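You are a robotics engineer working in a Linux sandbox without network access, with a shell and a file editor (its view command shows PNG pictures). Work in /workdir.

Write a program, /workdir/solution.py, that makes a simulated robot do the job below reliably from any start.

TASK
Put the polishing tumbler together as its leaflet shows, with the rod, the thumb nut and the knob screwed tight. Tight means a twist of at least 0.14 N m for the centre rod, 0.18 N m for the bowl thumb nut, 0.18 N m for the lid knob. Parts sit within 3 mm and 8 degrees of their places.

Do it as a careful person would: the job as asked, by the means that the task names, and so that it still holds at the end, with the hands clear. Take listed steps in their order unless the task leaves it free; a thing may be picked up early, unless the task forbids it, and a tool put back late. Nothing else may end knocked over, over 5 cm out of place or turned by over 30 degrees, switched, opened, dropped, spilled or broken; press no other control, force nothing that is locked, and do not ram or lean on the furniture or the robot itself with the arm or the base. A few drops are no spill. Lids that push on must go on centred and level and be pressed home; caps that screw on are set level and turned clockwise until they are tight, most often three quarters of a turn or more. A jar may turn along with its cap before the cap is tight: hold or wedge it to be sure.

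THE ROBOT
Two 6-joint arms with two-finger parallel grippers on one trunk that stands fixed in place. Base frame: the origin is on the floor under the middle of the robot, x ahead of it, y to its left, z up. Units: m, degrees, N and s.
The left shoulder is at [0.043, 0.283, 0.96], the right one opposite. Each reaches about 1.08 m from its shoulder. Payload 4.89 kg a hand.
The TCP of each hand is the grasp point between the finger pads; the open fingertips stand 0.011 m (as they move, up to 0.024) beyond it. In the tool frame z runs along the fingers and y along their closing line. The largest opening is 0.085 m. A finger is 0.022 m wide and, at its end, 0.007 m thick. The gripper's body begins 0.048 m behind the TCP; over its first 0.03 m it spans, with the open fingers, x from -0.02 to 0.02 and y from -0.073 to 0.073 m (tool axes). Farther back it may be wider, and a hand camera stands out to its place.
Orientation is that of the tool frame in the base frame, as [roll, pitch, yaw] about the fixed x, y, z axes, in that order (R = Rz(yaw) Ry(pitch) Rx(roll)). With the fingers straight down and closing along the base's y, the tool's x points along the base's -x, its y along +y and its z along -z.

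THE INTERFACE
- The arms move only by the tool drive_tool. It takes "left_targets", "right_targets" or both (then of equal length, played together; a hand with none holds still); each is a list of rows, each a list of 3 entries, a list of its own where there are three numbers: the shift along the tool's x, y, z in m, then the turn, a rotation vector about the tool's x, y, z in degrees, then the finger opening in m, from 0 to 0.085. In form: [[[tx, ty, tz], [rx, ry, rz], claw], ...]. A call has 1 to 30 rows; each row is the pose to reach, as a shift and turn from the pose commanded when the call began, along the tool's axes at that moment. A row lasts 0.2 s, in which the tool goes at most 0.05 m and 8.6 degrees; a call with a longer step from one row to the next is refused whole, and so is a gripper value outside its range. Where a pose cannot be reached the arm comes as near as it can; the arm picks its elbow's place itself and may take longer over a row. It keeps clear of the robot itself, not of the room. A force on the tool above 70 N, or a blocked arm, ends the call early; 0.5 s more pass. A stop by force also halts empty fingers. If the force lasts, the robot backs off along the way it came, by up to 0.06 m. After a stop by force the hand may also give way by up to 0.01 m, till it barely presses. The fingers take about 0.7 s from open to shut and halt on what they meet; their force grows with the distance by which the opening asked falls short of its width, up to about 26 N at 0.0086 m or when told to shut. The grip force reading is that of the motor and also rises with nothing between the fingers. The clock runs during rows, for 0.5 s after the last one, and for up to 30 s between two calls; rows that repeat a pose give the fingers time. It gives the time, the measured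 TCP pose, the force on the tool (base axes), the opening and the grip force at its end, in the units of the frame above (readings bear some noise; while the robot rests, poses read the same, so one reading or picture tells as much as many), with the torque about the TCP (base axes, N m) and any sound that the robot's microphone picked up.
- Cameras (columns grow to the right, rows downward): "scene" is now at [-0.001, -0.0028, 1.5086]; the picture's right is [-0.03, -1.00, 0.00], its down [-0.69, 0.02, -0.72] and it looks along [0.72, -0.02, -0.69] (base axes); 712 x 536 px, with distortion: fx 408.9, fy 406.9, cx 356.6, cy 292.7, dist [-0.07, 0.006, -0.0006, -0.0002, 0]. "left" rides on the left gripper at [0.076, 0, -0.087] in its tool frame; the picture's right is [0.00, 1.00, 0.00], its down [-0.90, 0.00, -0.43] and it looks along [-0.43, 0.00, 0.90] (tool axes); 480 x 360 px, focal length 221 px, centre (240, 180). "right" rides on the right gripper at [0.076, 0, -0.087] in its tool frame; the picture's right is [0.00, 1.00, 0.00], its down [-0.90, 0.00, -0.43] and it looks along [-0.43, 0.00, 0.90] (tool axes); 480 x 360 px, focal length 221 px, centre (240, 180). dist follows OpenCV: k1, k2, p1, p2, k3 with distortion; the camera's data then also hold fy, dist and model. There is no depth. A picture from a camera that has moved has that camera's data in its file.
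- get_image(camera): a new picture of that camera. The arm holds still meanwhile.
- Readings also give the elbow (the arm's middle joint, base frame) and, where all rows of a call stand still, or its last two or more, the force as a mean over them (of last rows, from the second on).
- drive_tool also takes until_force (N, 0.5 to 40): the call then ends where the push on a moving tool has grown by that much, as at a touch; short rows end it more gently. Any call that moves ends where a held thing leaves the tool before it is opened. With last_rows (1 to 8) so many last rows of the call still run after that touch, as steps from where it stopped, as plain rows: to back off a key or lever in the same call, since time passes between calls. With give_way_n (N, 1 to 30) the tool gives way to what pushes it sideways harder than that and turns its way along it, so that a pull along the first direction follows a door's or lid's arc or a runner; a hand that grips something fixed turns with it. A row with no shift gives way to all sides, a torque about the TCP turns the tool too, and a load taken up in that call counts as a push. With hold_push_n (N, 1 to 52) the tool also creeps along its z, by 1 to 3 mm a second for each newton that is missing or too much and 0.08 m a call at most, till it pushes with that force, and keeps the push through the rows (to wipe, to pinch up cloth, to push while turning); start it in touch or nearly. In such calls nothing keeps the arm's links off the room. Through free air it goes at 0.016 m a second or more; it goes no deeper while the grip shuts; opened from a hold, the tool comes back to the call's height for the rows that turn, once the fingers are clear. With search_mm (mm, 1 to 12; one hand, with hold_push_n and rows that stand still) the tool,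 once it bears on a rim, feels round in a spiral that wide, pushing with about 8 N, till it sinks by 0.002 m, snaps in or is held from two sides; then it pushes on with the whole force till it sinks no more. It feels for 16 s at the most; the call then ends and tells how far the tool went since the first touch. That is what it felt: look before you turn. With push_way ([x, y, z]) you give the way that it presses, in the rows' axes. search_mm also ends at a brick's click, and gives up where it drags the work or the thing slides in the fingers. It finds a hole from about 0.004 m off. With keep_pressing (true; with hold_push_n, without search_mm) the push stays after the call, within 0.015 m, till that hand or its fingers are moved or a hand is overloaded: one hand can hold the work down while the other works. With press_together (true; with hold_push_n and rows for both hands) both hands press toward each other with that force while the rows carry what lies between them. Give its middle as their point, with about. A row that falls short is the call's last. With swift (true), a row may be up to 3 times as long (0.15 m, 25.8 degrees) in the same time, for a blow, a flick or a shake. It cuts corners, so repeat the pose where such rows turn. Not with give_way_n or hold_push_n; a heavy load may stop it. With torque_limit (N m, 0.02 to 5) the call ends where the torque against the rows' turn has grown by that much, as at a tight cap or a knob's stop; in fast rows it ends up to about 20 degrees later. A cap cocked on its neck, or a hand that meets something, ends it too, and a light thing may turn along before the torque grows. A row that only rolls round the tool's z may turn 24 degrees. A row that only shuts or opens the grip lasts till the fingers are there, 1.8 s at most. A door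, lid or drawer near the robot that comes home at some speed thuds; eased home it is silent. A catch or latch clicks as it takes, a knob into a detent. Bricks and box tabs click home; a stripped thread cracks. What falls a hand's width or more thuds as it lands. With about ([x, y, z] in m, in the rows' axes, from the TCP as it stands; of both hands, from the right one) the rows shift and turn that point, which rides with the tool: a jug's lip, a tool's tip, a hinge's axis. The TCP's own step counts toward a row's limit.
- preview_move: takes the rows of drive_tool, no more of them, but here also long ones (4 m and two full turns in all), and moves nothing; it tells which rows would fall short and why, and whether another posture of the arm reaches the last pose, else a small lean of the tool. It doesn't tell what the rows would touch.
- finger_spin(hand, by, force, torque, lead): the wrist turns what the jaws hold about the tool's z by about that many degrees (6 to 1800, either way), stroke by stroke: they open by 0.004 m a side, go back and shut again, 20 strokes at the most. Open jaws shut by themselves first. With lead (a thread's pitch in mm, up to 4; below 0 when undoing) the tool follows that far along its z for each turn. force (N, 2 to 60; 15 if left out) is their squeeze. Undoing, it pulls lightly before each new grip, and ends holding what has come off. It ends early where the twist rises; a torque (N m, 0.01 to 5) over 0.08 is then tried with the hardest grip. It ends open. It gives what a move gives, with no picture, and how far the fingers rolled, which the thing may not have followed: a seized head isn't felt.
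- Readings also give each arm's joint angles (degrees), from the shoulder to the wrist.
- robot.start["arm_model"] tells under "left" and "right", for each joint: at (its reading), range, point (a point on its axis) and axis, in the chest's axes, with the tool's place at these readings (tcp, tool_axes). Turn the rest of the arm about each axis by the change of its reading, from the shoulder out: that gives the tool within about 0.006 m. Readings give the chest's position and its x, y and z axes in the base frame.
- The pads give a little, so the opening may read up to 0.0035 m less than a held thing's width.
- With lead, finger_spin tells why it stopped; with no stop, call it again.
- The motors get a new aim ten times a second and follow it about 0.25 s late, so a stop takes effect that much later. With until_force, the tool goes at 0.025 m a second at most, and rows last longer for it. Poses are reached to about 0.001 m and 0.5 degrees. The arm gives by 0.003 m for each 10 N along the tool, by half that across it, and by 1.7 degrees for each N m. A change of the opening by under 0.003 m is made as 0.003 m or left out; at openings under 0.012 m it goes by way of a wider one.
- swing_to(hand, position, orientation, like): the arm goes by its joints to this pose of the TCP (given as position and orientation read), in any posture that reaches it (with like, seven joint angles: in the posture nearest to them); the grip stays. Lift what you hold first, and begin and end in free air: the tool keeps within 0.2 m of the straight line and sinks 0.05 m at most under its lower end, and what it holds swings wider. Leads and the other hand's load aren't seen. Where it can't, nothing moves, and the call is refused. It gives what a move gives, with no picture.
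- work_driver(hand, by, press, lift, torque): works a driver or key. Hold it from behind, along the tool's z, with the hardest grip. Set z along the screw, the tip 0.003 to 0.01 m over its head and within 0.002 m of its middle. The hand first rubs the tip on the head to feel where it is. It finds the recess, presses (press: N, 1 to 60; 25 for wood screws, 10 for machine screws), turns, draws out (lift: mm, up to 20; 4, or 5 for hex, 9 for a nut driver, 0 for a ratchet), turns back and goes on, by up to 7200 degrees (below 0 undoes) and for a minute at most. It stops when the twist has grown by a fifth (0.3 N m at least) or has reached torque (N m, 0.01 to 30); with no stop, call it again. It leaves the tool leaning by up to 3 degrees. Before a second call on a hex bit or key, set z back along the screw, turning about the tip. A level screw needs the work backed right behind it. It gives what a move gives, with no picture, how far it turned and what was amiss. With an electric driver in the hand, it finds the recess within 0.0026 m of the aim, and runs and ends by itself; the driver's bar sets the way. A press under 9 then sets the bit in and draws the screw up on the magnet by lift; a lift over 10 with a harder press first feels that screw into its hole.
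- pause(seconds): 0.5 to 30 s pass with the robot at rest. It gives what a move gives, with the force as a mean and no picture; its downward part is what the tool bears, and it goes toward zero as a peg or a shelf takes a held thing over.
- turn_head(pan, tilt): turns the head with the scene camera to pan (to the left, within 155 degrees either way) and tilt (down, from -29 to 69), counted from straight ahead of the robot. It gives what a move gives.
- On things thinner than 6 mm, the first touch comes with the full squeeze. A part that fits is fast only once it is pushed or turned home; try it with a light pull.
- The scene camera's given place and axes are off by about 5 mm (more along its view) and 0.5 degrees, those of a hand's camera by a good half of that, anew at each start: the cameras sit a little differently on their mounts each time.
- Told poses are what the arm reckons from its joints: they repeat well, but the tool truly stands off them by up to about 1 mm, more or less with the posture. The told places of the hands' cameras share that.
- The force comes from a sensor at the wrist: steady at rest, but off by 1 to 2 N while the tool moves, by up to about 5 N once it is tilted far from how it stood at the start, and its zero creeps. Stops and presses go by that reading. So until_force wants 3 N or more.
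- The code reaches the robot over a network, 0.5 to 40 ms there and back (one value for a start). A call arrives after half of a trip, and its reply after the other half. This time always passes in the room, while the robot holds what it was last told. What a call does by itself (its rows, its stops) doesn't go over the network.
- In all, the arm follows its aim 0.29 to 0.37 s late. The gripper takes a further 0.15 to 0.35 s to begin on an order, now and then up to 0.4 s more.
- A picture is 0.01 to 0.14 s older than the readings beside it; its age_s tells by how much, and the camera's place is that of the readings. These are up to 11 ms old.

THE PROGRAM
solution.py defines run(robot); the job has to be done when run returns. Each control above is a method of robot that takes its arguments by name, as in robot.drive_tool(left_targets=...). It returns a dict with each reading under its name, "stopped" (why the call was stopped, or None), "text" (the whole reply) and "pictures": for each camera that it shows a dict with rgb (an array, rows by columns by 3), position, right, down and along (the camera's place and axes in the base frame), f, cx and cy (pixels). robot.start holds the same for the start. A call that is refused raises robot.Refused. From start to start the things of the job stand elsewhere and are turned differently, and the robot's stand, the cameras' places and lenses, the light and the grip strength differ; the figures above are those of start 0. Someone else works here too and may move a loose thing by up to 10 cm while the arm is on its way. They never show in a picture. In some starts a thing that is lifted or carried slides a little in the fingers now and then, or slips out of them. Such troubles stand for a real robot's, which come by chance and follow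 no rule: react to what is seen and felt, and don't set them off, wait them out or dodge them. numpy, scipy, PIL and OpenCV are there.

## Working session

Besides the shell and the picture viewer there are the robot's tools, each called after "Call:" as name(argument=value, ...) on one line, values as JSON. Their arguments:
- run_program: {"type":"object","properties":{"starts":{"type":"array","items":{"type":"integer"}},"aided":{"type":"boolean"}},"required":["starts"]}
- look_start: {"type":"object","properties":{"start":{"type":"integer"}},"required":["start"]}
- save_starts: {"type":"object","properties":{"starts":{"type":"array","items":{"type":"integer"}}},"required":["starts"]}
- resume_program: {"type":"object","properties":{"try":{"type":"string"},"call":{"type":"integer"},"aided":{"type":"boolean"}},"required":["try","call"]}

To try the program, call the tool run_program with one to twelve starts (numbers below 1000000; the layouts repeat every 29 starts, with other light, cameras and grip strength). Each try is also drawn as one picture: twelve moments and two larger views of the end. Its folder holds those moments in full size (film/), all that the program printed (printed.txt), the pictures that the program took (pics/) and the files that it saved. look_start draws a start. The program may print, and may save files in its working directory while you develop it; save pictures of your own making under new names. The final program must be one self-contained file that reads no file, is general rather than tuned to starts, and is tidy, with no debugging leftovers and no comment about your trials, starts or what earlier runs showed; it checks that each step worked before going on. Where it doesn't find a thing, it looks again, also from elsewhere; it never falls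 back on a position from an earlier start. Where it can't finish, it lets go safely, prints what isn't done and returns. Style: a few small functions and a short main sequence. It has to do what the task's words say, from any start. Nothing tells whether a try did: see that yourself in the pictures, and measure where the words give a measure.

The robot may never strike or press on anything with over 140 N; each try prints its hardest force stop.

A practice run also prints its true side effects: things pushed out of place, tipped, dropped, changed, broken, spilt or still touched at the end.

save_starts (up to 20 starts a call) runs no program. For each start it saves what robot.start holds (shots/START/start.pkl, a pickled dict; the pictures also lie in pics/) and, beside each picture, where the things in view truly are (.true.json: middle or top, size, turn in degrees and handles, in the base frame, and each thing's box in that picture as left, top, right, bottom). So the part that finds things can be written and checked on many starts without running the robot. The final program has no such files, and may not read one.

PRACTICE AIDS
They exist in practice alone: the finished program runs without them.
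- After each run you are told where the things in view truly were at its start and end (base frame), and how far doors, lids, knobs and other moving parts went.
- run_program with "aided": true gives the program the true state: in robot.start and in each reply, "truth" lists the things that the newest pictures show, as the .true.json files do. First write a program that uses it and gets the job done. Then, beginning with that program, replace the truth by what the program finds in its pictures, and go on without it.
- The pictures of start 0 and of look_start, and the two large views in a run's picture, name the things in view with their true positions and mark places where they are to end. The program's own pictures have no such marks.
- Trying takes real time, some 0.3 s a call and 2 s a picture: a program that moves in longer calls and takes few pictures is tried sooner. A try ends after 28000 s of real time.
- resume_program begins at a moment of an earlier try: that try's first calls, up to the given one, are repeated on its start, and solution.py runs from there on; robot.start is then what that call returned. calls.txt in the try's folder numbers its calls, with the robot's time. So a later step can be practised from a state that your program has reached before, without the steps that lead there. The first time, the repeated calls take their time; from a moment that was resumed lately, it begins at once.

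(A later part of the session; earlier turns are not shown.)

View /workdir/pics/m.png

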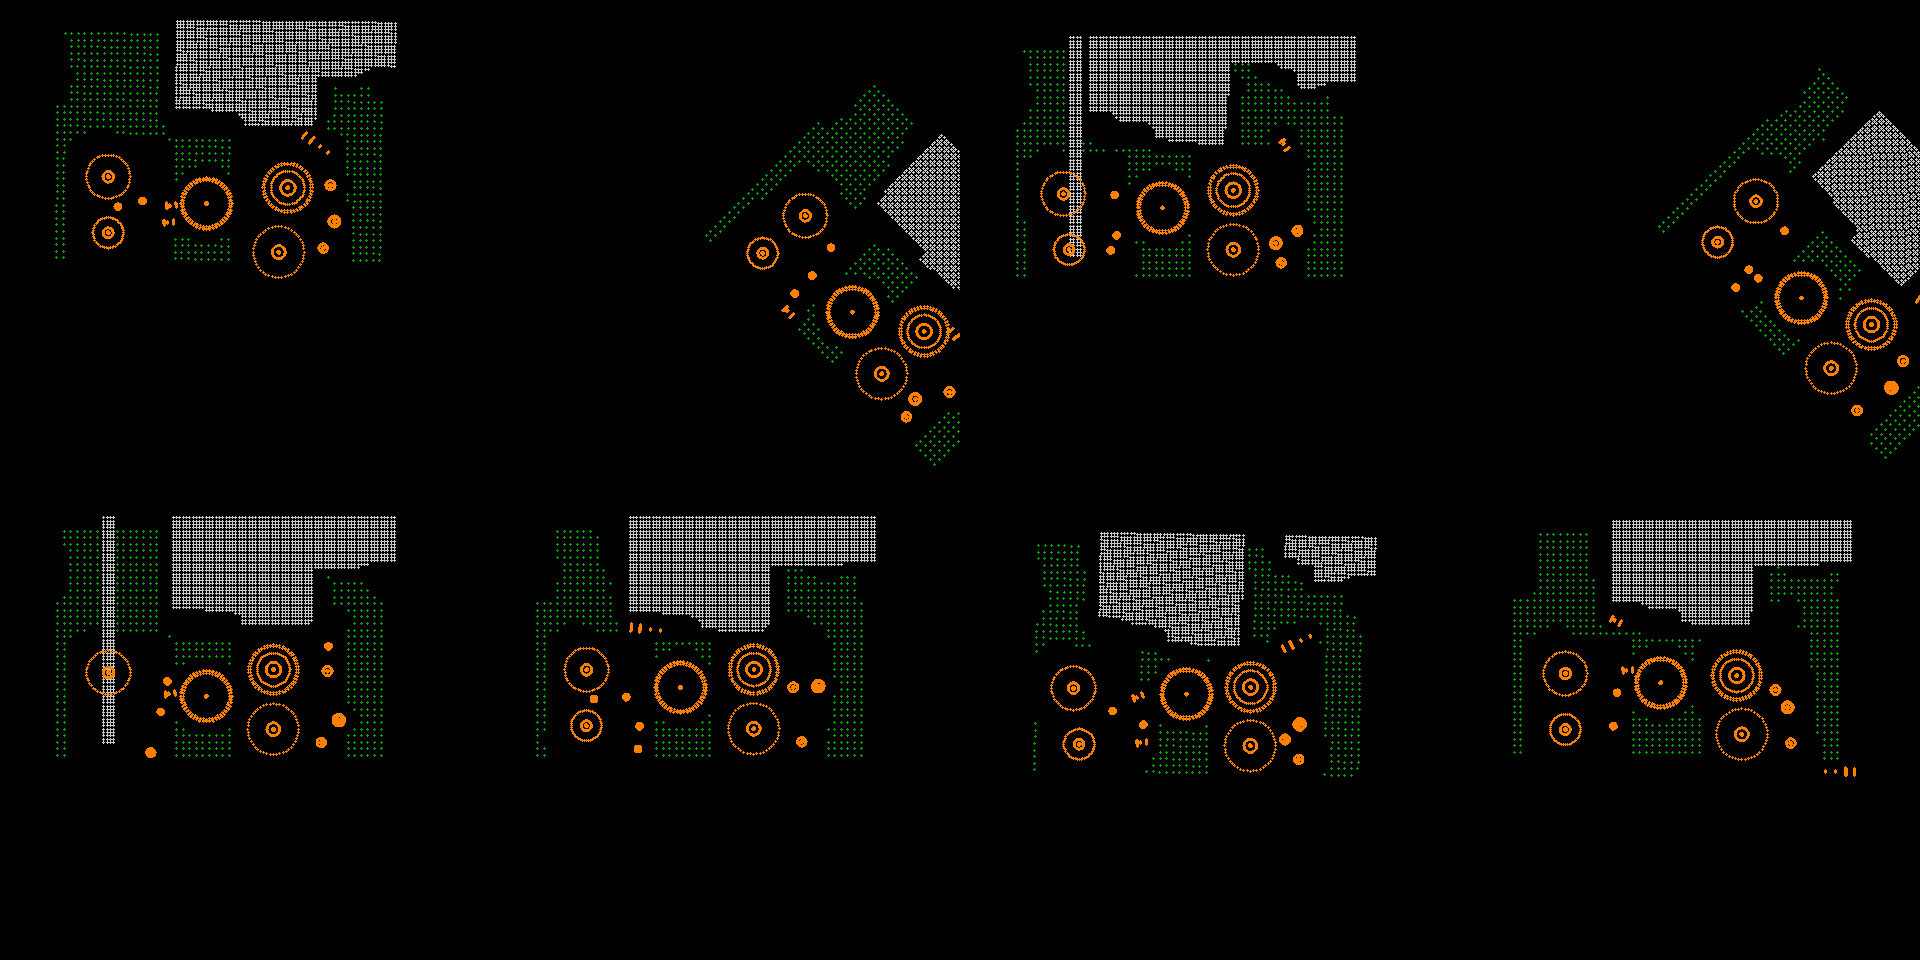

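```bash
cd /workdir && sed -n 1,420p dev/main.py
```

```text
"""Put the polishing tumbler together in the order of its leaflet.

The parts are found with the hand cameras, set down by touch, and checked by feeling their height.
Lengths are in metres and angles in degrees; the parts' own sizes are in millimetres.
"""
from dataclasses import dataclass, replace
from itertools import product

import cv2
import numpy as np
from numpy.linalg import norm
from scipy.ndimage import distance_transform_edt, gaussian_filter1d
from scipy.spatial.distance import cdist
from scipy.spatial.transform import Rotation

MM = 0.001
UP = np.array([0.0, 0.0, 1.0])
TABLE_TOP, TABLE_DEPTH, TABLE_WIDTH = 0.74, 0.77, 1.07
CELL = 2.5 * MM
WIDE_OPEN = 0.085
ATTEMPTS = 8


class Trouble(Exception):
    """A step did not go as it should."""


# ---------------------------------------------------------------- geometry

def unit(v):
    return v / np.maximum(norm(v, axis=-1, keepdims=True), 1e-9)


def rot(vector):
    return Rotation.from_rotvec(vector, degrees=True).as_matrix()


def rz(angle):
    return rot([0, 0, angle])


def heading(v):
    return np.degrees(np.arctan2(v[1], v[0]))


def tilt(axis):
    return heading([axis[2], norm(axis[:2])])


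def lean(axis):
    """Rotation vector that takes the vertical to this axis."""
    return rz(heading(axis))[:, 1] * tilt(axis)


def circle(count):
    angles = np.arange(count) * 2 * np.pi / count
    return np.c_[np.cos(angles), np.sin(angles), np.zeros(count)]


def rings(sizes):
    """Points on circles round the z axis, each given by its radius and height in mm."""
    return np.vstack([radius * circle(48) + height * UP for radius, height in sizes]) * MM


def down(yaw, pitch=0):
    """Tool axes: fingers down, camera toward the yaw, fingertips swung that way by the pitch."""
    return rz(yaw) @ rot([0, 180 - pitch, 0])


def fingertips(opening):
    """How far the fingertips stand beyond the TCP."""
    return 0.0242 - 0.0133 * ((opening - 0.012) / 0.073) ** 2


def tcp_for(point, axes, opening, lowest):
    """TCP that aims the fingers at a point, with their lowest corner at the given height."""
    beyond = (point[2] - lowest - 0.011 * abs(axes[2, 0])) / -axes[2, 2]
    return point + axes[:, 2] * (beyond - fingertips(opening))


def clearance(tcp, axes, opening, points):
    """Distance in mm from the points to the fingers, knuckles, body and camera of a hand."""
    tip, gap = fingertips(opening) / MM, opening / 2 / MM
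    low, high = np.transpose([[(-11, gap - 7, tip - 20), (11, gap + 9, tip)],
                              [(-11, gap - 7, tip - 38), (11, gap + 15, tip - 20)],
                              [(-18, gap, -48), (18, gap + 35, tip - 38)],
                              [(-20, 12, -78), (20, 70, -48)],
                              [(-42, 0, -250), (42, 45, -78)],
                              [(40, 0, -120), (105, 30, -62)]], (1, 0, 2))
    local = (points[norm(points - tcp, axis=1) < 0.22] - tcp) @ axes / MM
    local[:, 1] = abs(local[:, 1])
    return norm(local[:, None] - np.clip(local[:, None], low, high), axis=2).min(initial=30)


# ---------------------------------------------------------------- the parts

@dataclass(frozen=True, eq=False)
class Kind:
    """A kind of part. Heights count from its foot, but those of the foot itself from the table."""
    name: str
    colour: str
    shape: list          # convex pieces of its outline, each a list of circles
    rims: list           # sharp circles inside the outline
    level: float         # height of its bulk
    height: float
    width: float = 0     # between the fingers
    grip: float = 0      # height of the fingertips
    face: float = 0      # top of the gripped section
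    seat: float = 0      # height of the foot in the finished tumbler
    above: float = 0     # how far over its seat it is let go
    aside: float = 0     # distance of the grip from its axis
    torque: float = 0    # N m with which it is tightened


BASE = Kind('base', 'white', [[(76.7, 0), (77.9, 12), (74.3, 30), (69.2, 50)]], [(27.7, 50.4)], 40, 62)
SPRING = Kind('spring', 'steel', [[(7.7, 1), (7.7, 29)]], [], 15, 30,
              width=17.7, grip=14, face=30, seat=50)
PLATE = Kind('motor plate', 'black', [[(66, 50), (66, 55)]], [], 55, 89,
             width=32, grip=58, face=77, seat=30)
CUSHION = Kind('cushion', 'red', [[(46, 0), (46, 4)]], [(17.3, 4)], 4, 4,
               width=30, grip=-2, face=4, seat=85, above=30, aside=31)
ROD = Kind('centre rod', 'steel', [[(11, 0), (11, 26)], [(3.4, 27), (2, 89)]], [], 13, 89,
           width=25, grip=18, face=27, seat=107, above=8, torque=0.24)
BOWL = Kind('bowl', 'yellow', [[(50, 0), (70, 25), (75.3, 70)]], [(4.4, 52)], 65, 70,
            width=44, grip=40, face=52, seat=89)
NUT = Kind('thumb nut', 'yellow', [[(13.6, 6), (13.6, 13)]], [(4.1, 14)], 10, 14,
           width=27.6, grip=3, face=14, seat=141, above=7, torque=0.28)
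LID = Kind('lid', 'smoke', [[(77, 7), (77, 9.3)]], [(3.4, 25)], 10, 25,
           width=39, grip=12, face=25, seat=153)
WASHER = Kind('washer', 'red', [[(13, 1), (13, 5)]], [], 4, 5,
              width=26, grip=0, face=5, seat=178)
KNOB = Kind('knob', 'black', [[(16.8, 6), (16.8, 15), (13.7, 19)]], [(13.7, 19)], 12, 19,
            width=33.6, grip=4, face=19, seat=183, above=3, torque=0.28)
LEAFLET = [SPRING] * 4 + [PLATE, CUSHION, ROD, BOWL, NUT, LID, WASHER, KNOB]
LARGE = [BOWL, PLATE, BASE, LID]
SMALL = [CUSHION, WASHER, NUT, KNOB, ROD, SPRING]
POSTS = 52 * MM * circle(4)
PITCH = 1.25


@dataclass(eq=False)
class Part:
    kind: Kind
    foot: np.ndarray
    axis: np.ndarray
    turn: float = 0      # of the base's posts or the plate's pins
    score: float = 0

    @property
    def axes(self):
        return rot(lean(self.axis)) @ rz(self.turn)

    @property
    def middle(self):
        return self.at(self.kind.level)

    @property
    def upright(self):
        return tilt(self.axis) < 1

    def at(self, height):
        return self.foot + self.axis * height * MM

    def place(self, points):
        return self.foot + points @ self.axes.T

    def points(self):
        kind = self.kind
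        hub = [(kind.width / 2, kind.face), (3, kind.height), (3, 0.65 * kind.height)]
        return self.place(rings(sum(kind.shape, hub)))

    def pointing(self, axis):
        """The part turned about its middle."""
        return replace(self, foot=self.middle - axis * self.kind.level * MM, axis=axis)


# ---------------------------------------------------------------- seeing

def sample(image, pixels):
    return cv2.remap(image, pixels.astype(np.float32), None, cv2.INTER_LINEAR)


def project(picture, points, error=(0,) * 6):
    """Pixels of points; error is the shift (mm) and turn (0.1 degree) of the camera on its mount."""
    axes = np.transpose([picture['right'], picture['down'], picture['along']])
    local = ((points - picture['position']) @ axes - np.multiply(error[:3], MM)) @ rot(np.divide(error[3:], 10))
    flat = local[..., :2] / np.maximum(local[..., 2:], 0.01)
    spread = np.minimum((flat ** 2).sum(axis=-1, keepdims=True), 3)
    k1, k2 = picture.get('dist', (0, 0))[:2]
    focal = picture['f'], picture.get('fy', picture['f'])
    return flat * (1 + k1 * spread + k2 * spread ** 2) * focal + (picture['cx'] - 0.5, picture['cy'] - 0.5)


def chroma(rgb, blur):
    """Logarithms of red and blue over green, and of green."""
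    logs = np.log(cv2.GaussianBlur(rgb.astype(np.float32), (0, 0), blur) + 4)
    return logs[..., ::2] - logs[..., 1:2], logs[..., 1]


def table_tint(rgb):
    """The green of the table as this camera shows it."""
    hues, tint = chroma(rgb, 1.4)[0], (0, -0.2)
    for spread in (0.1, 0.08, 0.06, 0.04):
        tint = np.median(hues[norm(hues - tint, axis=2) < spread], axis=0)
    return tint


def colour_maps(rgb, tint):
    """For each colour a picture that is 1 where it shows and -1 where it doesn't."""
    hues, light = chroma(rgb, 0.7)
    red, blue = np.moveaxis(hues - tint, 2, 0)
    grey = 0.64 * red + 0.77 * blue     # zero on both the table and the wooden boards
    ground = abs(grey) < 0.04
    grey -= np.median(grey[ground])
    glare = (light - 5.42) / 0.05
    light = light - np.median((light - 1.2 * red)[ground])
    neutral = np.minimum((grey - 0.065) / 0.04, (0.3 - abs(red - 0.15)) / 0.05)
    warm = np.minimum((grey - 0.04) / 0.03, (red - blue) / 0.04)
    tests = {'red': [(red - 0.6) / 0.2],
             'yellow': [(-0.17 - grey) / 0.1],
             'steel': [cv2.morphologyEx(neutral, cv2.MORPH_CLOSE, np.ones((3, 3)))],
             'black': [neutral, (-0.1 - light) / 0.2],
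             'smoke': [(grey - 0.045) / 0.03, (blue - red + 0.02) / 0.04, (light + 0.2) / 0.1, -glare],
             'white': [np.maximum(warm, glare), (blue + 0.08) / 0.05, (light + 0.1) / 0.2],
             'green': [(0.06 - abs(grey)) / 0.03, (0.08 - abs(red + 0.01)) / 0.03, -glare],
             'wood': [(0.09 - abs(grey + 0.03)) / 0.03, (0.17 - abs(blue + 0.27)) / 0.03, (red - 0.06) / 0.03]}
    return {name: np.clip(np.min(test, axis=0), -1, 1).astype(np.float32) for name, test in tests.items()}


class View:
    """A picture from a hand's camera, taken with the fingers wide open."""

    def __init__(self, picture, arm):
        self.picture, self.arm = picture, arm
        self.rgb = cv2.GaussianBlur(picture['rgb'].astype(np.float32), (0, 0), 0.7)
        self.maps = colour_maps(picture['rgb'], arm.tint)
        self.clear = np.ones(self.rgb.shape[:2], np.float32)
        self.clear[208:, :172] = self.clear[208:, 308:] = self.clear[320:] = 0

    def project(self, points):
        return project(self.picture, points, self.arm.mount)

    def hide(self, part):
        """Leave out the pixels of a part that is already accounted for."""
        for piece in part.kind.shape:
            hull = cv2.convexHull(self.project(part.place(rings(piece))).round().astype(np.int32))
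            cv2.fillConvexPoly(self.clear, hull, 0)
            cv2.polylines(self.clear, [hull], True, 0, 7)


def top_view(views, colour, grid):
    """How strongly the views agree on a colour at the points of a grid."""
    total, weights = 0, 0.05
    for view in views:
        pixels = view.project(grid)
        weight = sample(view.clear, pixels) * (0.3 / norm(grid - view.picture['position'], axis=-1)) ** 4
        total, weights = total + weight * sample(view.maps[colour], pixels), weights + weight
    return (total / weights).astype(np.float32)


def best_match(kind, axes, height, views, grid, allowed):
    """The place on the grid, and the one of the axes, where the part's plan fits its colour best."""
    seen = top_view(views, kind.colour, grid + height * UP)
    cells = np.transpose([grid[0, 1] - grid[0, 0], grid[1, 0] - grid[0, 0]]) / CELL ** 2
    matches = []
    for axis in axes:
        part = Part(kind, -axis * kind.level * MM, axis)
        pattern = 0
        for piece in kind.shape:
            hull = cv2.convexHull((part.place(rings(piece)) @ cells + 40).round().astype(np.int32))
            inside = cv2.fillConvexPoly(np.zeros((81, 81), np.float32), hull, 1)
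            around = cv2.dilate(inside, np.ones((9, 9))) - cv2.dilate(inside, np.ones((3, 3)))
            for radius, _ in kind.rims if kind in (BASE, CUSHION) else ():
                cv2.circle(inside, (40, 40), int(radius * MM / CELL), -1, -1)
            pattern += inside / abs(inside).sum() - around / around.sum()
        score = cv2.filter2D(seen, -1, pattern) * allowed / (2 * len(kind.shape))
        foot = part.foot + grid.reshape(-1, 3)[score.argmax()] + height * UP
        matches.append(replace(part, foot=foot, score=score.max()))
    return max(matches, key=lambda match: match.score)


def outline(part, view, with_rims):
    """Points of a part, in its own frame, that lie on its outline in a view, and the normals there."""
    points, normals = np.zeros((0, 3)), np.zeros((0, 2))
    for piece in map(rings, part.kind.shape + [[rim] for rim in part.kind.rims if with_rims]):
        pixels = view.project(part.place(piece))
        hull = cv2.convexHull(pixels.astype(np.float32), returnPoints=False)[:, 0]
        hull = np.r_[hull, hull[0]]
        sides = np.diff(pixels[hull], axis=0)
        way = np.r_[0, (norm(sides, axis=1) + 2).cumsum()]
        stops = np.linspace(0, way[-1], int(min(way[-1] / 4, 100)), endpoint=False)
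        new = np.transpose([np.interp(stops, way, column) for column in piece[hull].T])
        apart = (cdist(view.project(part.place(new)), view.project(part.place(points))) > 3).all(axis=1)
        points = np.r_[points, new[apart]]
        normals = np.r_[normals, unit(sides[np.searchsorted(way, stops[apart], 'right') - 1, ::-1] * (1, -1))]
    return points, normals


def edges(part, view, reach):
    """Match the outline to the picture within reach pixels: by colour from afar, then by contrast."""
    sharp = reach < 5 and part.kind.colour != 'steel'
    points, normals = outline(part, view, sharp)
    steps = np.arange(-reach, reach + 0.1, 0.25)
    lines = view.project(part.place(points))[:, None] + steps[:, None] * normals[:, None]
    clear = sample(view.clear, lines) > 0.99
    if sharp:
        strength = norm(gaussian_filter1d(sample(view.rgb, lines), 2, 1, order=1, mode='nearest'), axis=2) - 0.6
    else:
        strength = (sample(view.maps[part.kind.colour], lines) * clear).cumsum(axis=1)
    best = np.arange(len(lines)), strength.argmax(axis=1)
    visible = clear[:, len(steps) // 2]
    found = visible & np.roll(clear, -4, axis=1)[best] & (strength[best] > 0) & (abs(steps[best[1]]) <= reach - 1)
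    return view, points[found], normals[found], lines[best][found], visible.sum()


def fit(part, views, freedoms, calibrate=False):
    """Move a part along the first of x, y, z and two tilts till its outline lies on the views' edges."""
    def posed(x):
        if calibrate:
            views[0].arm.mount = x[5:]
        return replace(part, foot=part.foot + x[:3] * MM).pointing(part.axes @ rot([*x[3:5] * 4, 0]) @ UP)

    def misfit(x):
        moved = posed(x)
        return np.concatenate([((view.project(moved.place(points)) - pixels) * normals).sum(axis=1)
                               for view, points, normals, pixels, _ in matches])

    x, free = np.zeros(11), np.eye(11)[np.r_[np.arange(5) < freedoms, [calibrate] * 6]]
    prior = np.diag(free @ ([0.01, 0.01, 0.2, 2, 2] + [0.1] * 6))
    for reach in (12, 9, 7, 6, 5, 5, 4, 3.5, 3, 3, 2.5, 2.5):
        matches = [edges(posed(x), view, reach) for view in views]
        off = misfit(x)
        slopes = np.array([misfit(x + 0.1 * step) - off for step in free]) / 0.1
        weighted = slopes / (1 + (4 * off / reach) ** 2)
        x = x - np.linalg.solve(weighted @ slopes.T + prior, weighted @ off + prior @ free @ x) @ free
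    return replace(posed(x), score=np.exp(-misfit(x) ** 2 / 2).sum() / max(sum(m[-1] for m in matches), 60))


def find(kind, views, grid, allowed, height=None):
    """The best-fitting pose of a loose part: upright, lying on its side or leaning on a board's edge."""
    standing = best_match(kind, [UP], height or max(kind.level + 6, 17) * MM, views, grid, allowed)
    fits = [fit(standing, views, 3)]
    if kind in (SPRING, ROD):
        fits.append(fit(best_match(kind, circle(60), 13 * MM, views, grid, allowed), views, 5))
    if kind in (NUT, KNOB):
        fits += [fit(fits[0].pointing(axis), views, 3) for axis in unit(UP + 0.6 * circle(8))]
    return max(fits, key=lambda part: part.score)


def post_turn(part, views):
    """The turn of the base's four posts, or of the four dots over the plate's pins."""
    marks = rings([(5, 55)] if part.kind is PLATE else [(5, 50), (5, 55), (5, 60), (3.3, 62)])
    turns = np.arange(0, 90, 0.25)
    points = np.array([part.foot + (POSTS[:, None] + marks).reshape(-1, 3) @ rz(turn).T for turn in turns])
    contrast = 0
    for view in views:
        slope = np.hypot(*np.gradient(view.rgb.mean(axis=2))) * view.clear
        contrast += np.sqrt(sample(slope, view.project(points))).sum(axis=1)
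    return turns[gaussian_filter1d(contrast, 2, mode='wrap').argmax()]


class Table:
    """The table top; a wall runs along its right edge."""

    def __init__(self, picture):
        hues, light = chroma(picture['rgb'], 1.4)
        green = norm(hues - table_tint(picture['rgb']), axis=2) < 0.08
        green = np.float32(green & (abs(light - np.median(light[green])) < 0.55))
        self.locate(lambda grid: sample(green, project(picture, grid)), np.arange(-80, 81))

    def locate(self, green, yaws):
        """Lay the table's rectangle over what a function of a grid shows as green."""
        room = np.dstack([*np.mgrid[0.2:1.8:0.01, -1:1:0.01], np.full((160, 200), TABLE_TOP)])
        inside = np.pad(np.ones((round(TABLE_DEPTH / 0.01), round(TABLE_WIDTH / 0.01)), np.float32), 4)
        pattern = 1.03 * inside - cv2.blur(inside, (7, 7))
        scores = np.array([cv2.filter2D(green(room @ rz(yaw).T), -1, pattern, borderType=cv2.BORDER_CONSTANT)
                           for yaw in yaws])
        index, row, column = np.unravel_index(scores.argmax(), scores.shape)
        self.yaw = yaws[index]
        self.axes = rz(self.yaw)
        self.front = self.axes @ (room[row, column] - (TABLE_DEPTH / 2, 0, 0))
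        deep, across = np.mgrid[0:TABLE_DEPTH:CELL, -TABLE_WIDTH / 2:TABLE_WIDTH / 2:CELL]
        self.grid = self.at(np.dstack([deep, across, 0 * deep]))

    def at(self, offsets):
        return self.front + offsets @ self.axes.T

    def from_wall(self, point):
        return (point - self.front) @ self.axes[:, 1] + TABLE_WIDTH / 2


# ---------------------------------------------------------------- moving

class Arm:
    def __init__(self, robot, side, table):
        self.robot, self.side, self.table = robot, side, table
        self.inward = 1 if side == 'right' else -1
        self.shoulder = np.add(robot.start['chest position'], robot.start['arm_model'][side]['point'][0])
        self.opening, self.tint, self.mount = WIDE_OPEN, None, np.zeros(6)
        self.read(robot.start)

    def read(self, reply):
        self.tcp = np.array(reply[f'{self.side}_position'])
        self.axes = Rotation.from_euler('xyz', reply[f'{self.side}_orientation'], degrees=True).as_matrix()
        self.width = reply[f'{self.side}_width']
        return reply.get('stopped')

    def posture(self, tcp, axes):
        """For a tool pose: the way from shoulder to wrist, the arm's heading and the hand's roll."""
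        hand = tcp - 0.242 * axes[:, 2] - self.shoulder
        yaw = heading(hand) - self.inward * np.degrees(np.arcsin(0.134 / max(norm(hand[:2]), 0.134)))
        across = rz(yaw)[:, 1]
        link = unit(np.cross(axes[:, 2], across))
        return hand - 0.1 * link - self.inward * 0.134 * across, yaw, heading(link @ axes * (-1, 1, 1))

    def within(self, tcp, axes):
        """The nearest TCP at this height that is in reach and keeps the wrist off the wall."""
        for _ in range(8):
            wrist = self.posture(tcp, axes)[0]
            shift = unit(wrist * (1, 1, 0)) * (np.clip(norm(wrist), 0.22, 0.812) - norm(wrist))
```

```bash
cd /workdir && sed -n 420,900p dev/main.py
```

```text
            shift = unit(wrist * (1, 1, 0)) * (np.clip(norm(wrist), 0.22, 0.812) - norm(wrist))
            shift += self.table.axes[:, 1] * max(0.06 - self.table.from_wall(self.shoulder + wrist), 0)
            if not shift.any():
                break
            tcp = tcp + shift
        return tcp

    def reaches(self, tcp, axes):
        wrist, _, roll = self.posture(tcp, axes)
        return 0.22 < norm(wrist) < 0.812 and abs(roll) < 160 and self.table.from_wall(self.shoulder + wrist) > 0.06

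    def drive(self, poses, **limits):
        """Run through poses, one to a row, and tell what stopped the arm, if anything."""
        for first in range(0, len(poses), 30):
            rows = [[((tcp - self.tcp) @ self.axes).tolist(),
                     Rotation.from_matrix(self.axes.T @ axes).as_rotvec(degrees=True).tolist(), self.opening]
                    for tcp, axes in poses[first:first + 30]]
            stopped = self.read(self.robot.drive_tool(**{f'{self.side}_targets': rows}, **limits))
            if stopped:
                return stopped
        return None

    def move(self, tcp, axes):
        """Go straight through free air, rolling the hand the way that its last joint allows."""
        def coordinates(place, frame):
            _, yaw, roll = self.posture(place, frame)
            slant = lean(-frame[:, 2])
            return np.r_[place, slant[:2], yaw - roll + heading(-rz(roll - yaw) @ rot(-slant) @ frame[:, 0])]

        start, end = coordinates(self.tcp, self.axes), coordinates(tcp, axes)
        way = end - start
        count = int(max(norm(way[:3]) / 0.035, (norm(way[3:5]) + abs(way[5])) / 8)) + 1
        poses = []
        for row in [*np.linspace(start, end, count + 1)[1:], end]:
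            frame = rot([*row[3:5], 0]) @ down(row[5])
            poses.append((self.within(row[:3], frame), frame))
        stopped = self.drive(poses)
        if stopped:
            raise Trouble(stopped)

    def creep(self, tcp, force=4, step=2 * MM):
        """Go slowly toward a place and tell whether the hand met something on the way."""
        line = np.linspace(self.tcp, tcp, int(norm(tcp - self.tcp) / step) + 2)[1:]
        return bool(self.drive([(point, self.axes) for point in line], until_force=force))

    def fingers(self, opening):
        self.opening = opening
        self.drive([(self.tcp, self.axes)])

    def holds(self, kind):
        return abs(self.width / MM - kind.width) < 3.5

    def view(self):
        picture = self.robot.get_image(camera=self.side)['pictures'][self.side]
        if self.tint is None:
            self.tint = table_tint(picture['rgb'])
        return View(picture, self)

    def rest_pose(self):
        yaw = -self.inward * max(0, -self.inward * self.table.yaw)
        return self.shoulder + rz(yaw) @ (0.38, 0.1 * self.inward, 0.14), down(yaw)


# ---------------------------------------------------------------- the bench

class Bench:
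    """The arms, and all that is known of the things on the table."""

    def __init__(self, robot):
        self.table = Table(robot.start['pictures']['scene'])
        self.arms = [Arm(robot, side, self.table) for side in ('left', 'right')]
        self.base = None                 # as last measured
        self.gauged_by = None            # the arm whose camera measured it
        self.done = 0                    # steps of the leaflet
        self.loose = []                  # parts still to be fitted
        self.scenery = np.zeros((0, 3))  # points on the leaflet and other things that are no parts
        self.spots = np.zeros((0, 3))    # places on the bare table

    def seat(self, step):
        kind = LEAFLET[step]
        post = POSTS[step] if kind is SPRING else 0
        return Part(kind, self.base.place(post + kind.seat * MM * UP), UP, self.base.turn)

    def tumbler(self):
        return [self.base, *map(self.seat, range(self.done))] if self.base else []

    def crown(self):
        """The topmost large part of the tumbler, by which the cameras know it."""
        return [part for part in self.tumbler() if part.kind in LARGE][-1]

    def points(self, without=None):
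        parts = [part.points() for part in self.tumbler() + self.loose if part is not without]
        return np.vstack([np.zeros((0, 3)), *parts])

    def obstacles(self, without=None):
        return np.r_[self.points(without), self.scenery]

    def top(self, start, end, without=None):
        """Height of the tallest part near a line."""
        points = self.points(without)
        near = (cdist(points[:, :2], np.linspace(start, end, 20)[:, :2]) < 0.11).any(axis=1)
        return points[near, 2].max(initial=TABLE_TOP + 0.03)


def travel(bench, arm, tcp, axes, load=None):
    """Bring a hand, over all that is in the way, to a pose; the other arm makes room first."""
    for other in bench.arms:
        if other is not arm:
            park(bench, other)
    hop(bench, arm, tcp, axes, load)


def hop(bench, arm, tcp, axes, load=None):
    height = bench.top(arm.tcp, tcp, load) + 0.045 + (load.kind.grip * MM + 0.01 if load else 0)
    if arm.tcp[2] < height - 0.003:
        arm.move(np.r_[arm.tcp[:2], height], arm.axes)
    if tcp[2] < height - 0.003:
        arm.move(np.r_[tcp[:2], height], axes)
    arm.move(tcp, axes)


def park(bench, arm):
    tcp, axes = arm.rest_pose()
    if norm(arm.within(tcp, axes) - arm.tcp) > 0.02:
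        hop(bench, arm, tcp, axes)


def survey_views(bench):
    """Pictures of the whole table, each from the hand that gets there more easily."""
    views = []
    for deep, across, pitch in ((0.13, 0.3, 0), (0.3, 0.3, 15), (0.3, 0.08, 15), (0.13, 0.08, 0),
                                (0.13, -0.13, 0), (0.13, -0.31, 0), (0.33, -0.31, 15), (0.33, -0.13, 15)):
        tcp, axes = bench.table.at(np.array([deep, across, 0.25])), down(bench.table.yaw, pitch)
        arm = min(bench.arms, key=lambda arm: norm(tcp - arm.shoulder))
        travel(bench, arm, arm.within(tcp, axes), axes)
        views.append(wide_view(arm))
    return views


def wide_view(arm):
    if arm.opening != WIDE_OPEN:
        arm.fingers(WIDE_OPEN)
    return arm.view()


def map_table(bench, views):
    """Note the bare places and the scenery, and return the cells on which a part may lie."""
    grid = bench.table.grid
    green, wood = top_view(views, 'green', grid), top_view(views, 'wood', grid + 8 * MM * UP)
    other = np.uint8(cv2.blur(np.maximum(green, wood), (5, 5)) < -0.1)
    other = cv2.morphologyEx(other, cv2.MORPH_OPEN, np.ones((17, 17)))
    other = np.maximum.accumulate(cv2.morphologyEx(other, cv2.MORPH_CLOSE, np.ones((1, 61))), axis=0) > 0
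    heights = np.minimum(other.cumsum(axis=0) * CELL * 1.6, 0.26)   # as steep and as tall as the leaflet
    bench.scenery = (grid + heights[..., None] * UP)[::4, ::4][other[::4, ::4]]
    room = distance_transform_edt(np.pad(cv2.blur(green, (3, 3)) > 0.2, 1))[1:-1, 1:-1] * CELL
    bench.spots = grid[::8, ::8][room[::8, ::8] > 0.035]
    return ~other


def survey(bench):
    """Look over the table and note where the tumbler and all loose parts are."""
    def search(kind, allowed, height=None):
        part = find(kind, views, bench.table.grid, allowed, height)
        if part.score > 0.2:
            found.append(part)
            for view in views:
                view.hide(part)

    views, found = survey_views(bench), []
    bench.table.locate(lambda grid: top_view(views, 'green', grid), bench.table.yaw + np.arange(-3, 3.1, 0.5))
    crown = bench.crown() if bench.base else Part(BASE, TABLE_TOP * UP, UP)
    search(crown.kind, True, crown.middle[2] - TABLE_TOP)
    if not found:
        raise Trouble('the tumbler is not to be seen')
    bench.base = Part(BASE, np.r_[found.pop().foot[:2], TABLE_TOP], UP, crown.turn)
    bench.gauged_by = None
    for view, part in product(views, bench.tumbler()):
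        view.hide(part)
    wanted = sorted(LEAFLET[bench.done:], key=(LARGE + SMALL).index)
    for kind in [kind for kind in wanted if kind in LARGE]:
        search(kind, True)
    allowed = map_table(bench, views)
    for kind in [kind for kind in wanted if kind in SMALL]:
        search(kind, allowed)
    bench.loose = found


def close_views(bench, arm, part):
    """Three pictures from around a part, with the other parts left out."""
    offset = np.array([part.kind.shape[0][-1][0] * MM / 2 + 0.005, 0, 0.1])
    obstacles, views = bench.obstacles(), []
    for roll in (-100, 100, 0):
        poses = []
        for pitch in (0, 10, 20, 30, 45):
            axes = down(heading(part.middle - arm.shoulder), pitch) @ rz(roll)
            tcp = part.middle - axes @ offset
            tcp[2] = max(tcp[2], bench.top(tcp, tcp) + 0.045)
            near = arm.within(tcp, axes)
            poses.append((pitch + norm(near - tcp) / MM - 5 * clearance(near, axes, WIDE_OPEN, obstacles), near, axes))
        travel(bench, arm, *min(poses, key=lambda pose: pose[0])[1:])
        views.append(wide_view(arm))
    return views


def gauge(bench, arm):
    """Measure where the tumbler stands; the first such look also calibrates the hand's camera."""
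    crown = bench.crown()
    views = close_views(bench, arm, crown)
    seen = fit(crown, views, 2, calibrate=crown.kind is BASE and not arm.mount.any())
    if seen.score < 0.5:
        raise Trouble('the tumbler is not where it was')
    bench.base.foot = np.r_[seen.foot[:2], TABLE_TOP]
    if crown.kind is BASE and (bench.done == 0 or norm(seen.foot - crown.foot) > 3 * MM):
        bench.base.turn += (post_turn(seen, views) - crown.turn + 45) % 90 - 45
    bench.gauged_by = arm


def inspect(bench, arm, part):
    """Measure the pose of a loose part from near by."""
    views = close_views(bench, arm, part)
    for view, other in product(views, bench.tumbler() + bench.loose):
        if other is not part and norm((other.foot - part.foot)[:2]) > 0.01:
            view.hide(other)
    offsets = np.dstack([*np.mgrid[-60:61, -60:61] * CELL, np.zeros((121, 121))])
    grid = np.r_[part.middle[:2], TABLE_TOP] + offsets
    seen = find(part.kind, views, grid, norm(offsets, axis=2) < 0.03, part.middle[2] - TABLE_TOP)
    if seen.score < (0.35 if part.kind.colour == 'steel' else 0.5):
        raise Trouble(f'the {part.kind.name} is not where it was')
    part.foot, part.axis, part.score = seen.foot, seen.axis, seen.score
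    if part.kind is PLATE:
        part.turn = post_turn(part, views)


# ---------------------------------------------------------------- planning

def loose_opening(kind):
    return (kind.width + 12) * MM


def effort(arm, tcp, axes, kind, obstacles, rise):
    """Cost of a tool pose that the hand must also reach higher by rise; infinite where it won't do."""
    if tilt(-axes[:, 2]) > 56 or not (arm.reaches(tcp, axes) and arm.reaches(tcp + rise * UP, axes)):
        return np.inf
    room = clearance(tcp, axes, loose_opening(kind), obstacles)
    if room < 1.5:
        return np.inf
    return tilt(-axes[:, 2]) + 100 * abs(axes[2, 1]) + 0.05 * abs(arm.posture(tcp, axes)[2]) + 100 / room


def grasps(arm, part, obstacles):
    """Cost and tool pose of each way in which an arm can take a part."""
    kind = part.kind
    if part.upright:
        floor = TABLE_TOP
        ways = product(range(-30, 31, 10), range(0, 360, 15), [kind.grip + 7], {kind.aside, -kind.aside})
    else:
        floor = max(part.middle[2] - kind.width / 2 * MM, TABLE_TOP)
        spins = np.add.outer([0, 180], range(-24, 25, 8)).ravel()
        ways = product(range(-135, 136, 15), spins, [kind.level, 22] if kind is ROD else [kind.level], [0])
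    for pitch, spin, height, aside in ways:
        axes = rot(lean(part.axis)) @ down(heading(part.axis) + spin, pitch)
        aim = part.at(height) + aside * MM * axes[:, 1]
        skew = abs(axes[2, 1])
        lowest = max(aim[2] - 7 * MM, floor + 1.2 * MM + skew * (loose_opening(kind) / 2 + 5 * MM))
        if axes[2, 2] < -0.5 and lowest < aim[2] - 1.5 * MM:
            tcp = tcp_for(aim, axes, kind.width * MM, lowest)
            cost = effort(arm, tcp, axes, kind, obstacles, 0.03) + height
            if cost < np.inf:
                yield cost, tcp, axes


def carried(part, goal, tcp, axes):
    """The tool pose that brings a part, held at this tool pose, to a goal."""
    turn = goal.axes @ part.axes.T
    return goal.foot + turn @ (tcp - part.foot), turn @ axes


def goals(bench, part):
    """Where to bring a part, in order of choice: to its seat, or to where it can be taken better."""
    kind, seat = part.kind, bench.seat(bench.done)
    seat.foot = seat.at(kind.above)
    if part.upright or kind is SPRING:
        yield [seat] if part.upright else [seat, seat.pointing(-UP)], True
    obstacles = bench.obstacles(part)
    fitter = min(bench.arms, key=lambda arm: norm(arm.shoulder - seat.foot) + 0.3 * norm(arm.shoulder - part.foot))
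    spots = [spot for spot in bench.spots if fitter.reaches(spot + 0.15 * UP, down(heading(spot - fitter.shoulder)))]
    spots.sort(key=lambda spot: norm(spot - part.foot) + norm(spot - seat.foot) + norm(spot - fitter.shoulder))
    for lying in (False, True):
        places = [Part(kind, spot + kind.width / 2 * MM * UP, unit((fitter.shoulder - spot) * (1, 1, 0)))
                  if lying else Part(kind, spot, UP) for spot in spots]
        free = (place for place in places if cdist(place.points()[::6, :2], obstacles[:, :2]).min() > 0.03)
        for _, place in zip(range(3), free):
            yield [place], False


def plan(bench, arms, part):
    """Choose an arm, a grasp and a goal for a part, and tell whether that goal is its seat."""
    obstacles = bench.obstacles(part)
    options = sorted([(*grasp, arm) for arm in arms for grasp in grasps(arm, part, obstacles)], key=lambda o: o[0])
    for places, final in goals(bench, part):
        rise = bench.top(places[0].foot, places[0].foot, part) + 0.01 - places[0].foot[2] if final else 0.03
        around = obstacles[norm((obstacles - places[0].foot)[:, :2], axis=1) > 0.025]
        best, choice = np.inf, None
        for (cost, tcp, axes, arm), place in product(options, places):
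            for spin in range(0, 360, 90 if part.kind is PLATE else 15) if cost < best else ():
                goal = replace(place, turn=place.turn + spin)
                there, turned = carried(part, goal, tcp, axes)
                total = cost + effort(arm, there, turned, part.kind, around, rise)
                if total < best:
                    best, choice = total, (arm, tcp, axes, goal, final)
        if choice:
            return choice
    raise Trouble(f'no hand gets at the {part.kind.name}')


# ---------------------------------------------------------------- handling

def pick(bench, arm, part, tcp, axes):
    """Grip a part and return the tool pose at which it sits centred between the fingers."""
    kind = part.kind
    before = tcp - axes[:, 2] * (kind.height - kind.grip + 10 if part.upright else 30) * MM
    arm.opening = loose_opening(kind)
    travel(bench, arm, before, axes)
    if arm.creep(tcp, step=3 * MM) and norm(arm.tcp - tcp) > 5 * MM:
        raise Trouble(f'the fingers met something on their way to the {kind.name}')
    arm.fingers(0)
    if not arm.holds(kind):
        raise Trouble(f'the fingers missed the {kind.name}')
    return arm.tcp + axes[:, 1] * ((tcp - arm.tcp) @ axes[:, 1]), arm.axes


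def lower(bench, arm, part, tcp, axes, drop):
    """Carry a part to a tool pose, the last stretch by touch; return how far over it the hand stopped."""
    travel(bench, arm, tcp + drop * UP, axes, part)
    if not arm.holds(part.kind):
        raise Trouble(f'the {part.kind.name} slipped out')
    arm.creep(tcp if part.kind is CUSHION else tcp - 6 * MM * UP)
    return arm.tcp[2] - tcp[2]


def insert(bench, arm, part, tcp, axes):
    """Bring a part down on its post, stud or rod, feeling for the hole if it stops short."""
    kind = part.kind
    top = max(fitted.at(fitted.kind.height)[2] for fitted in bench.tumbler())
    short = lower(bench, arm, part, tcp, axes, top - TABLE_TOP + (10 - kind.seat - kind.above) * MM)
    if short > 2.5 * MM:
        arm.drive([(arm.tcp, arm.axes)] * 5, hold_push_n=6, search_mm=5, push_way=(-UP @ arm.axes).tolist())
        arm.creep(np.r_[arm.tcp[:2], tcp[2] - 4 * MM])


def let_go(arm, kind):
    arm.fingers(min(arm.width + (8 if kind is CUSHION else 12) * MM, WIDE_OPEN))


def back_off(arm, kind):
    arm.move(arm.tcp - arm.axes[:, 2] * (kind.face - kind.grip + 12) * MM, arm.axes)


def screw(arm, seat):
    """Turn a threaded part down till it holds its torque."""
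    kind = seat.kind
    axes = rot(-lean(-arm.axes[:, 2])) @ arm.axes
    arm.move(seat.at(kind.above + kind.grip + fingertips(kind.width * MM) / MM), axes)
    for _ in range(5):
        stopped = arm.read(arm.robot.finger_spin(hand=arm.side, by=1080, force=30, torque=kind.torque, lead=PITCH))
        if stopped:
            break
    if 'torque asked' not in (stopped or ''):
        raise Trouble(f'the {kind.name} did not get tight')


def feel(arm, seat):
    """Touch a fitted part from above and return by how many mm it stands too high."""
    kind = seat.kind
    face, gap = seat.at(kind.face), (kind.width / 2 + 2 * kind.aside) * MM
    yaw = heading(face - arm.shoulder)
    frames = [rot(-lean(-arm.axes[:, 2])) @ arm.axes] + [down(yaw, pitch) for pitch in range(5, 50, 5)]
    axes = next((frame for frame in frames if arm.reaches(face - 0.06 * frame[:, 2], frame)), arm.axes)
    touch = tcp_for(face, axes, gap, face[2] - 3 * MM * abs(axes[2, 0]))
    arm.opening = gap
    arm.move(np.r_[touch[:2], max(arm.tcp[2], touch[2] + 0.014)], axes)
    arm.creep(touch - 8 * MM * UP, step=1.5 * MM)
    return (arm.tcp[2] - touch[2]) / MM


def draw_near(bench):
    """Slide the empty base toward the arm that turns the screws, if it is beyond that arm's reach."""
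    base = bench.base
    screws = [part for part in bench.loose if part.kind.torque]
    arm = min(bench.arms, key=lambda arm: sum(norm(part.foot - arm.shoulder) for part in [base, *screws]))
    gauge(bench, arm)
    axes = down(heading(base.foot - arm.shoulder))
    way = arm.within(base.at(250), axes) - base.at(250)
    if norm(way) > MM:
        arm.opening = 0.012
        travel(bench, arm, base.at(90), axes)
        if arm.creep(base.at(60)):
            raise Trouble('the fingers missed the hole of the base')
        arm.creep(arm.tcp + way + unit(way) * 13 * MM, force=30, step=3 * MM)
        arm.move(base.at(60) + way, axes)
        base.foot = base.foot + way
        gauge(bench, arm)


def handle(bench):
    """Move the next part once; tell whether it is now fitted."""
    kind = LEAFLET[bench.done]
    parts = [part for part in bench.loose if part.kind is kind]
    if not parts:
        raise Trouble(f'the {kind.name} is not to be seen')
    part = max(parts, key=lambda part: part.upright + part.score)
    arm, *_, final = plan(bench, bench.arms, part)
    if final and bench.gauged_by is not arm:
        gauge(bench, arm)
    inspect(bench, arm, part)
    arm, tcp, axes, goal, final = plan(bench, [arm], part)
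    if final and bench.gauged_by is not arm:
        return False
    tcp, axes = carried(part, goal, *pick(bench, arm, part, tcp, axes))
    if final:
        insert(bench, arm, part, tcp, axes)
    else:
        lower(bench, arm, part, tcp, axes, 0.02)
    let_go(arm, kind)
    part.foot, part.axis, part.turn = goal.foot, goal.axis, goal.turn
    if final and kind.torque:
        screw(arm, bench.seat(bench.done))
    back_off(arm, kind)
    if final:
        if abs(feel(arm, bench.seat(bench.done))) > 2.5:
            raise Trouble(f'the {kind.name} does not sit at its height')
        bench.loose.remove(part)
        bench.done += 1
        if kind is PLATE or bench.done == LEAFLET.index(PLATE):
            bench.gauged_by = None
    return final


def free_hands(bench):
    """Set down what a hand still holds, let go, and lift the hands clear."""
    for arm in bench.arms:
        if arm.opening == 0:
            if arm.width > 3 * MM:
                arm.creep(np.r_[arm.tcp[:2], TABLE_TOP])
            arm.fingers(min(arm.width + 12 * MM, WIDE_OPEN))
        park(bench, arm)


def do_step(bench):
    """Fit the next part of the leaflet, looking anew after each trouble; tell whether it worked."""
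    lost = bench.base is None
    for _ in range(ATTEMPTS):
        try:
            if lost:
                free_hands(bench)
                survey(bench)
                if bench.done == 0:
                    draw_near(bench)
                lost = False
            if handle(bench):
                return True
        except Trouble as trouble:
            print(f'{LEAFLET[bench.done].name}: {trouble}')
            lost = True
    return False


def run(robot):
    bench = Bench(robot)
    for _ in LEAFLET:
        if not do_step(bench):
            print('Not fitted:', ', '.join(kind.name for kind in LEAFLET[bench.done:]))
            break
    free_hands(bench)
```

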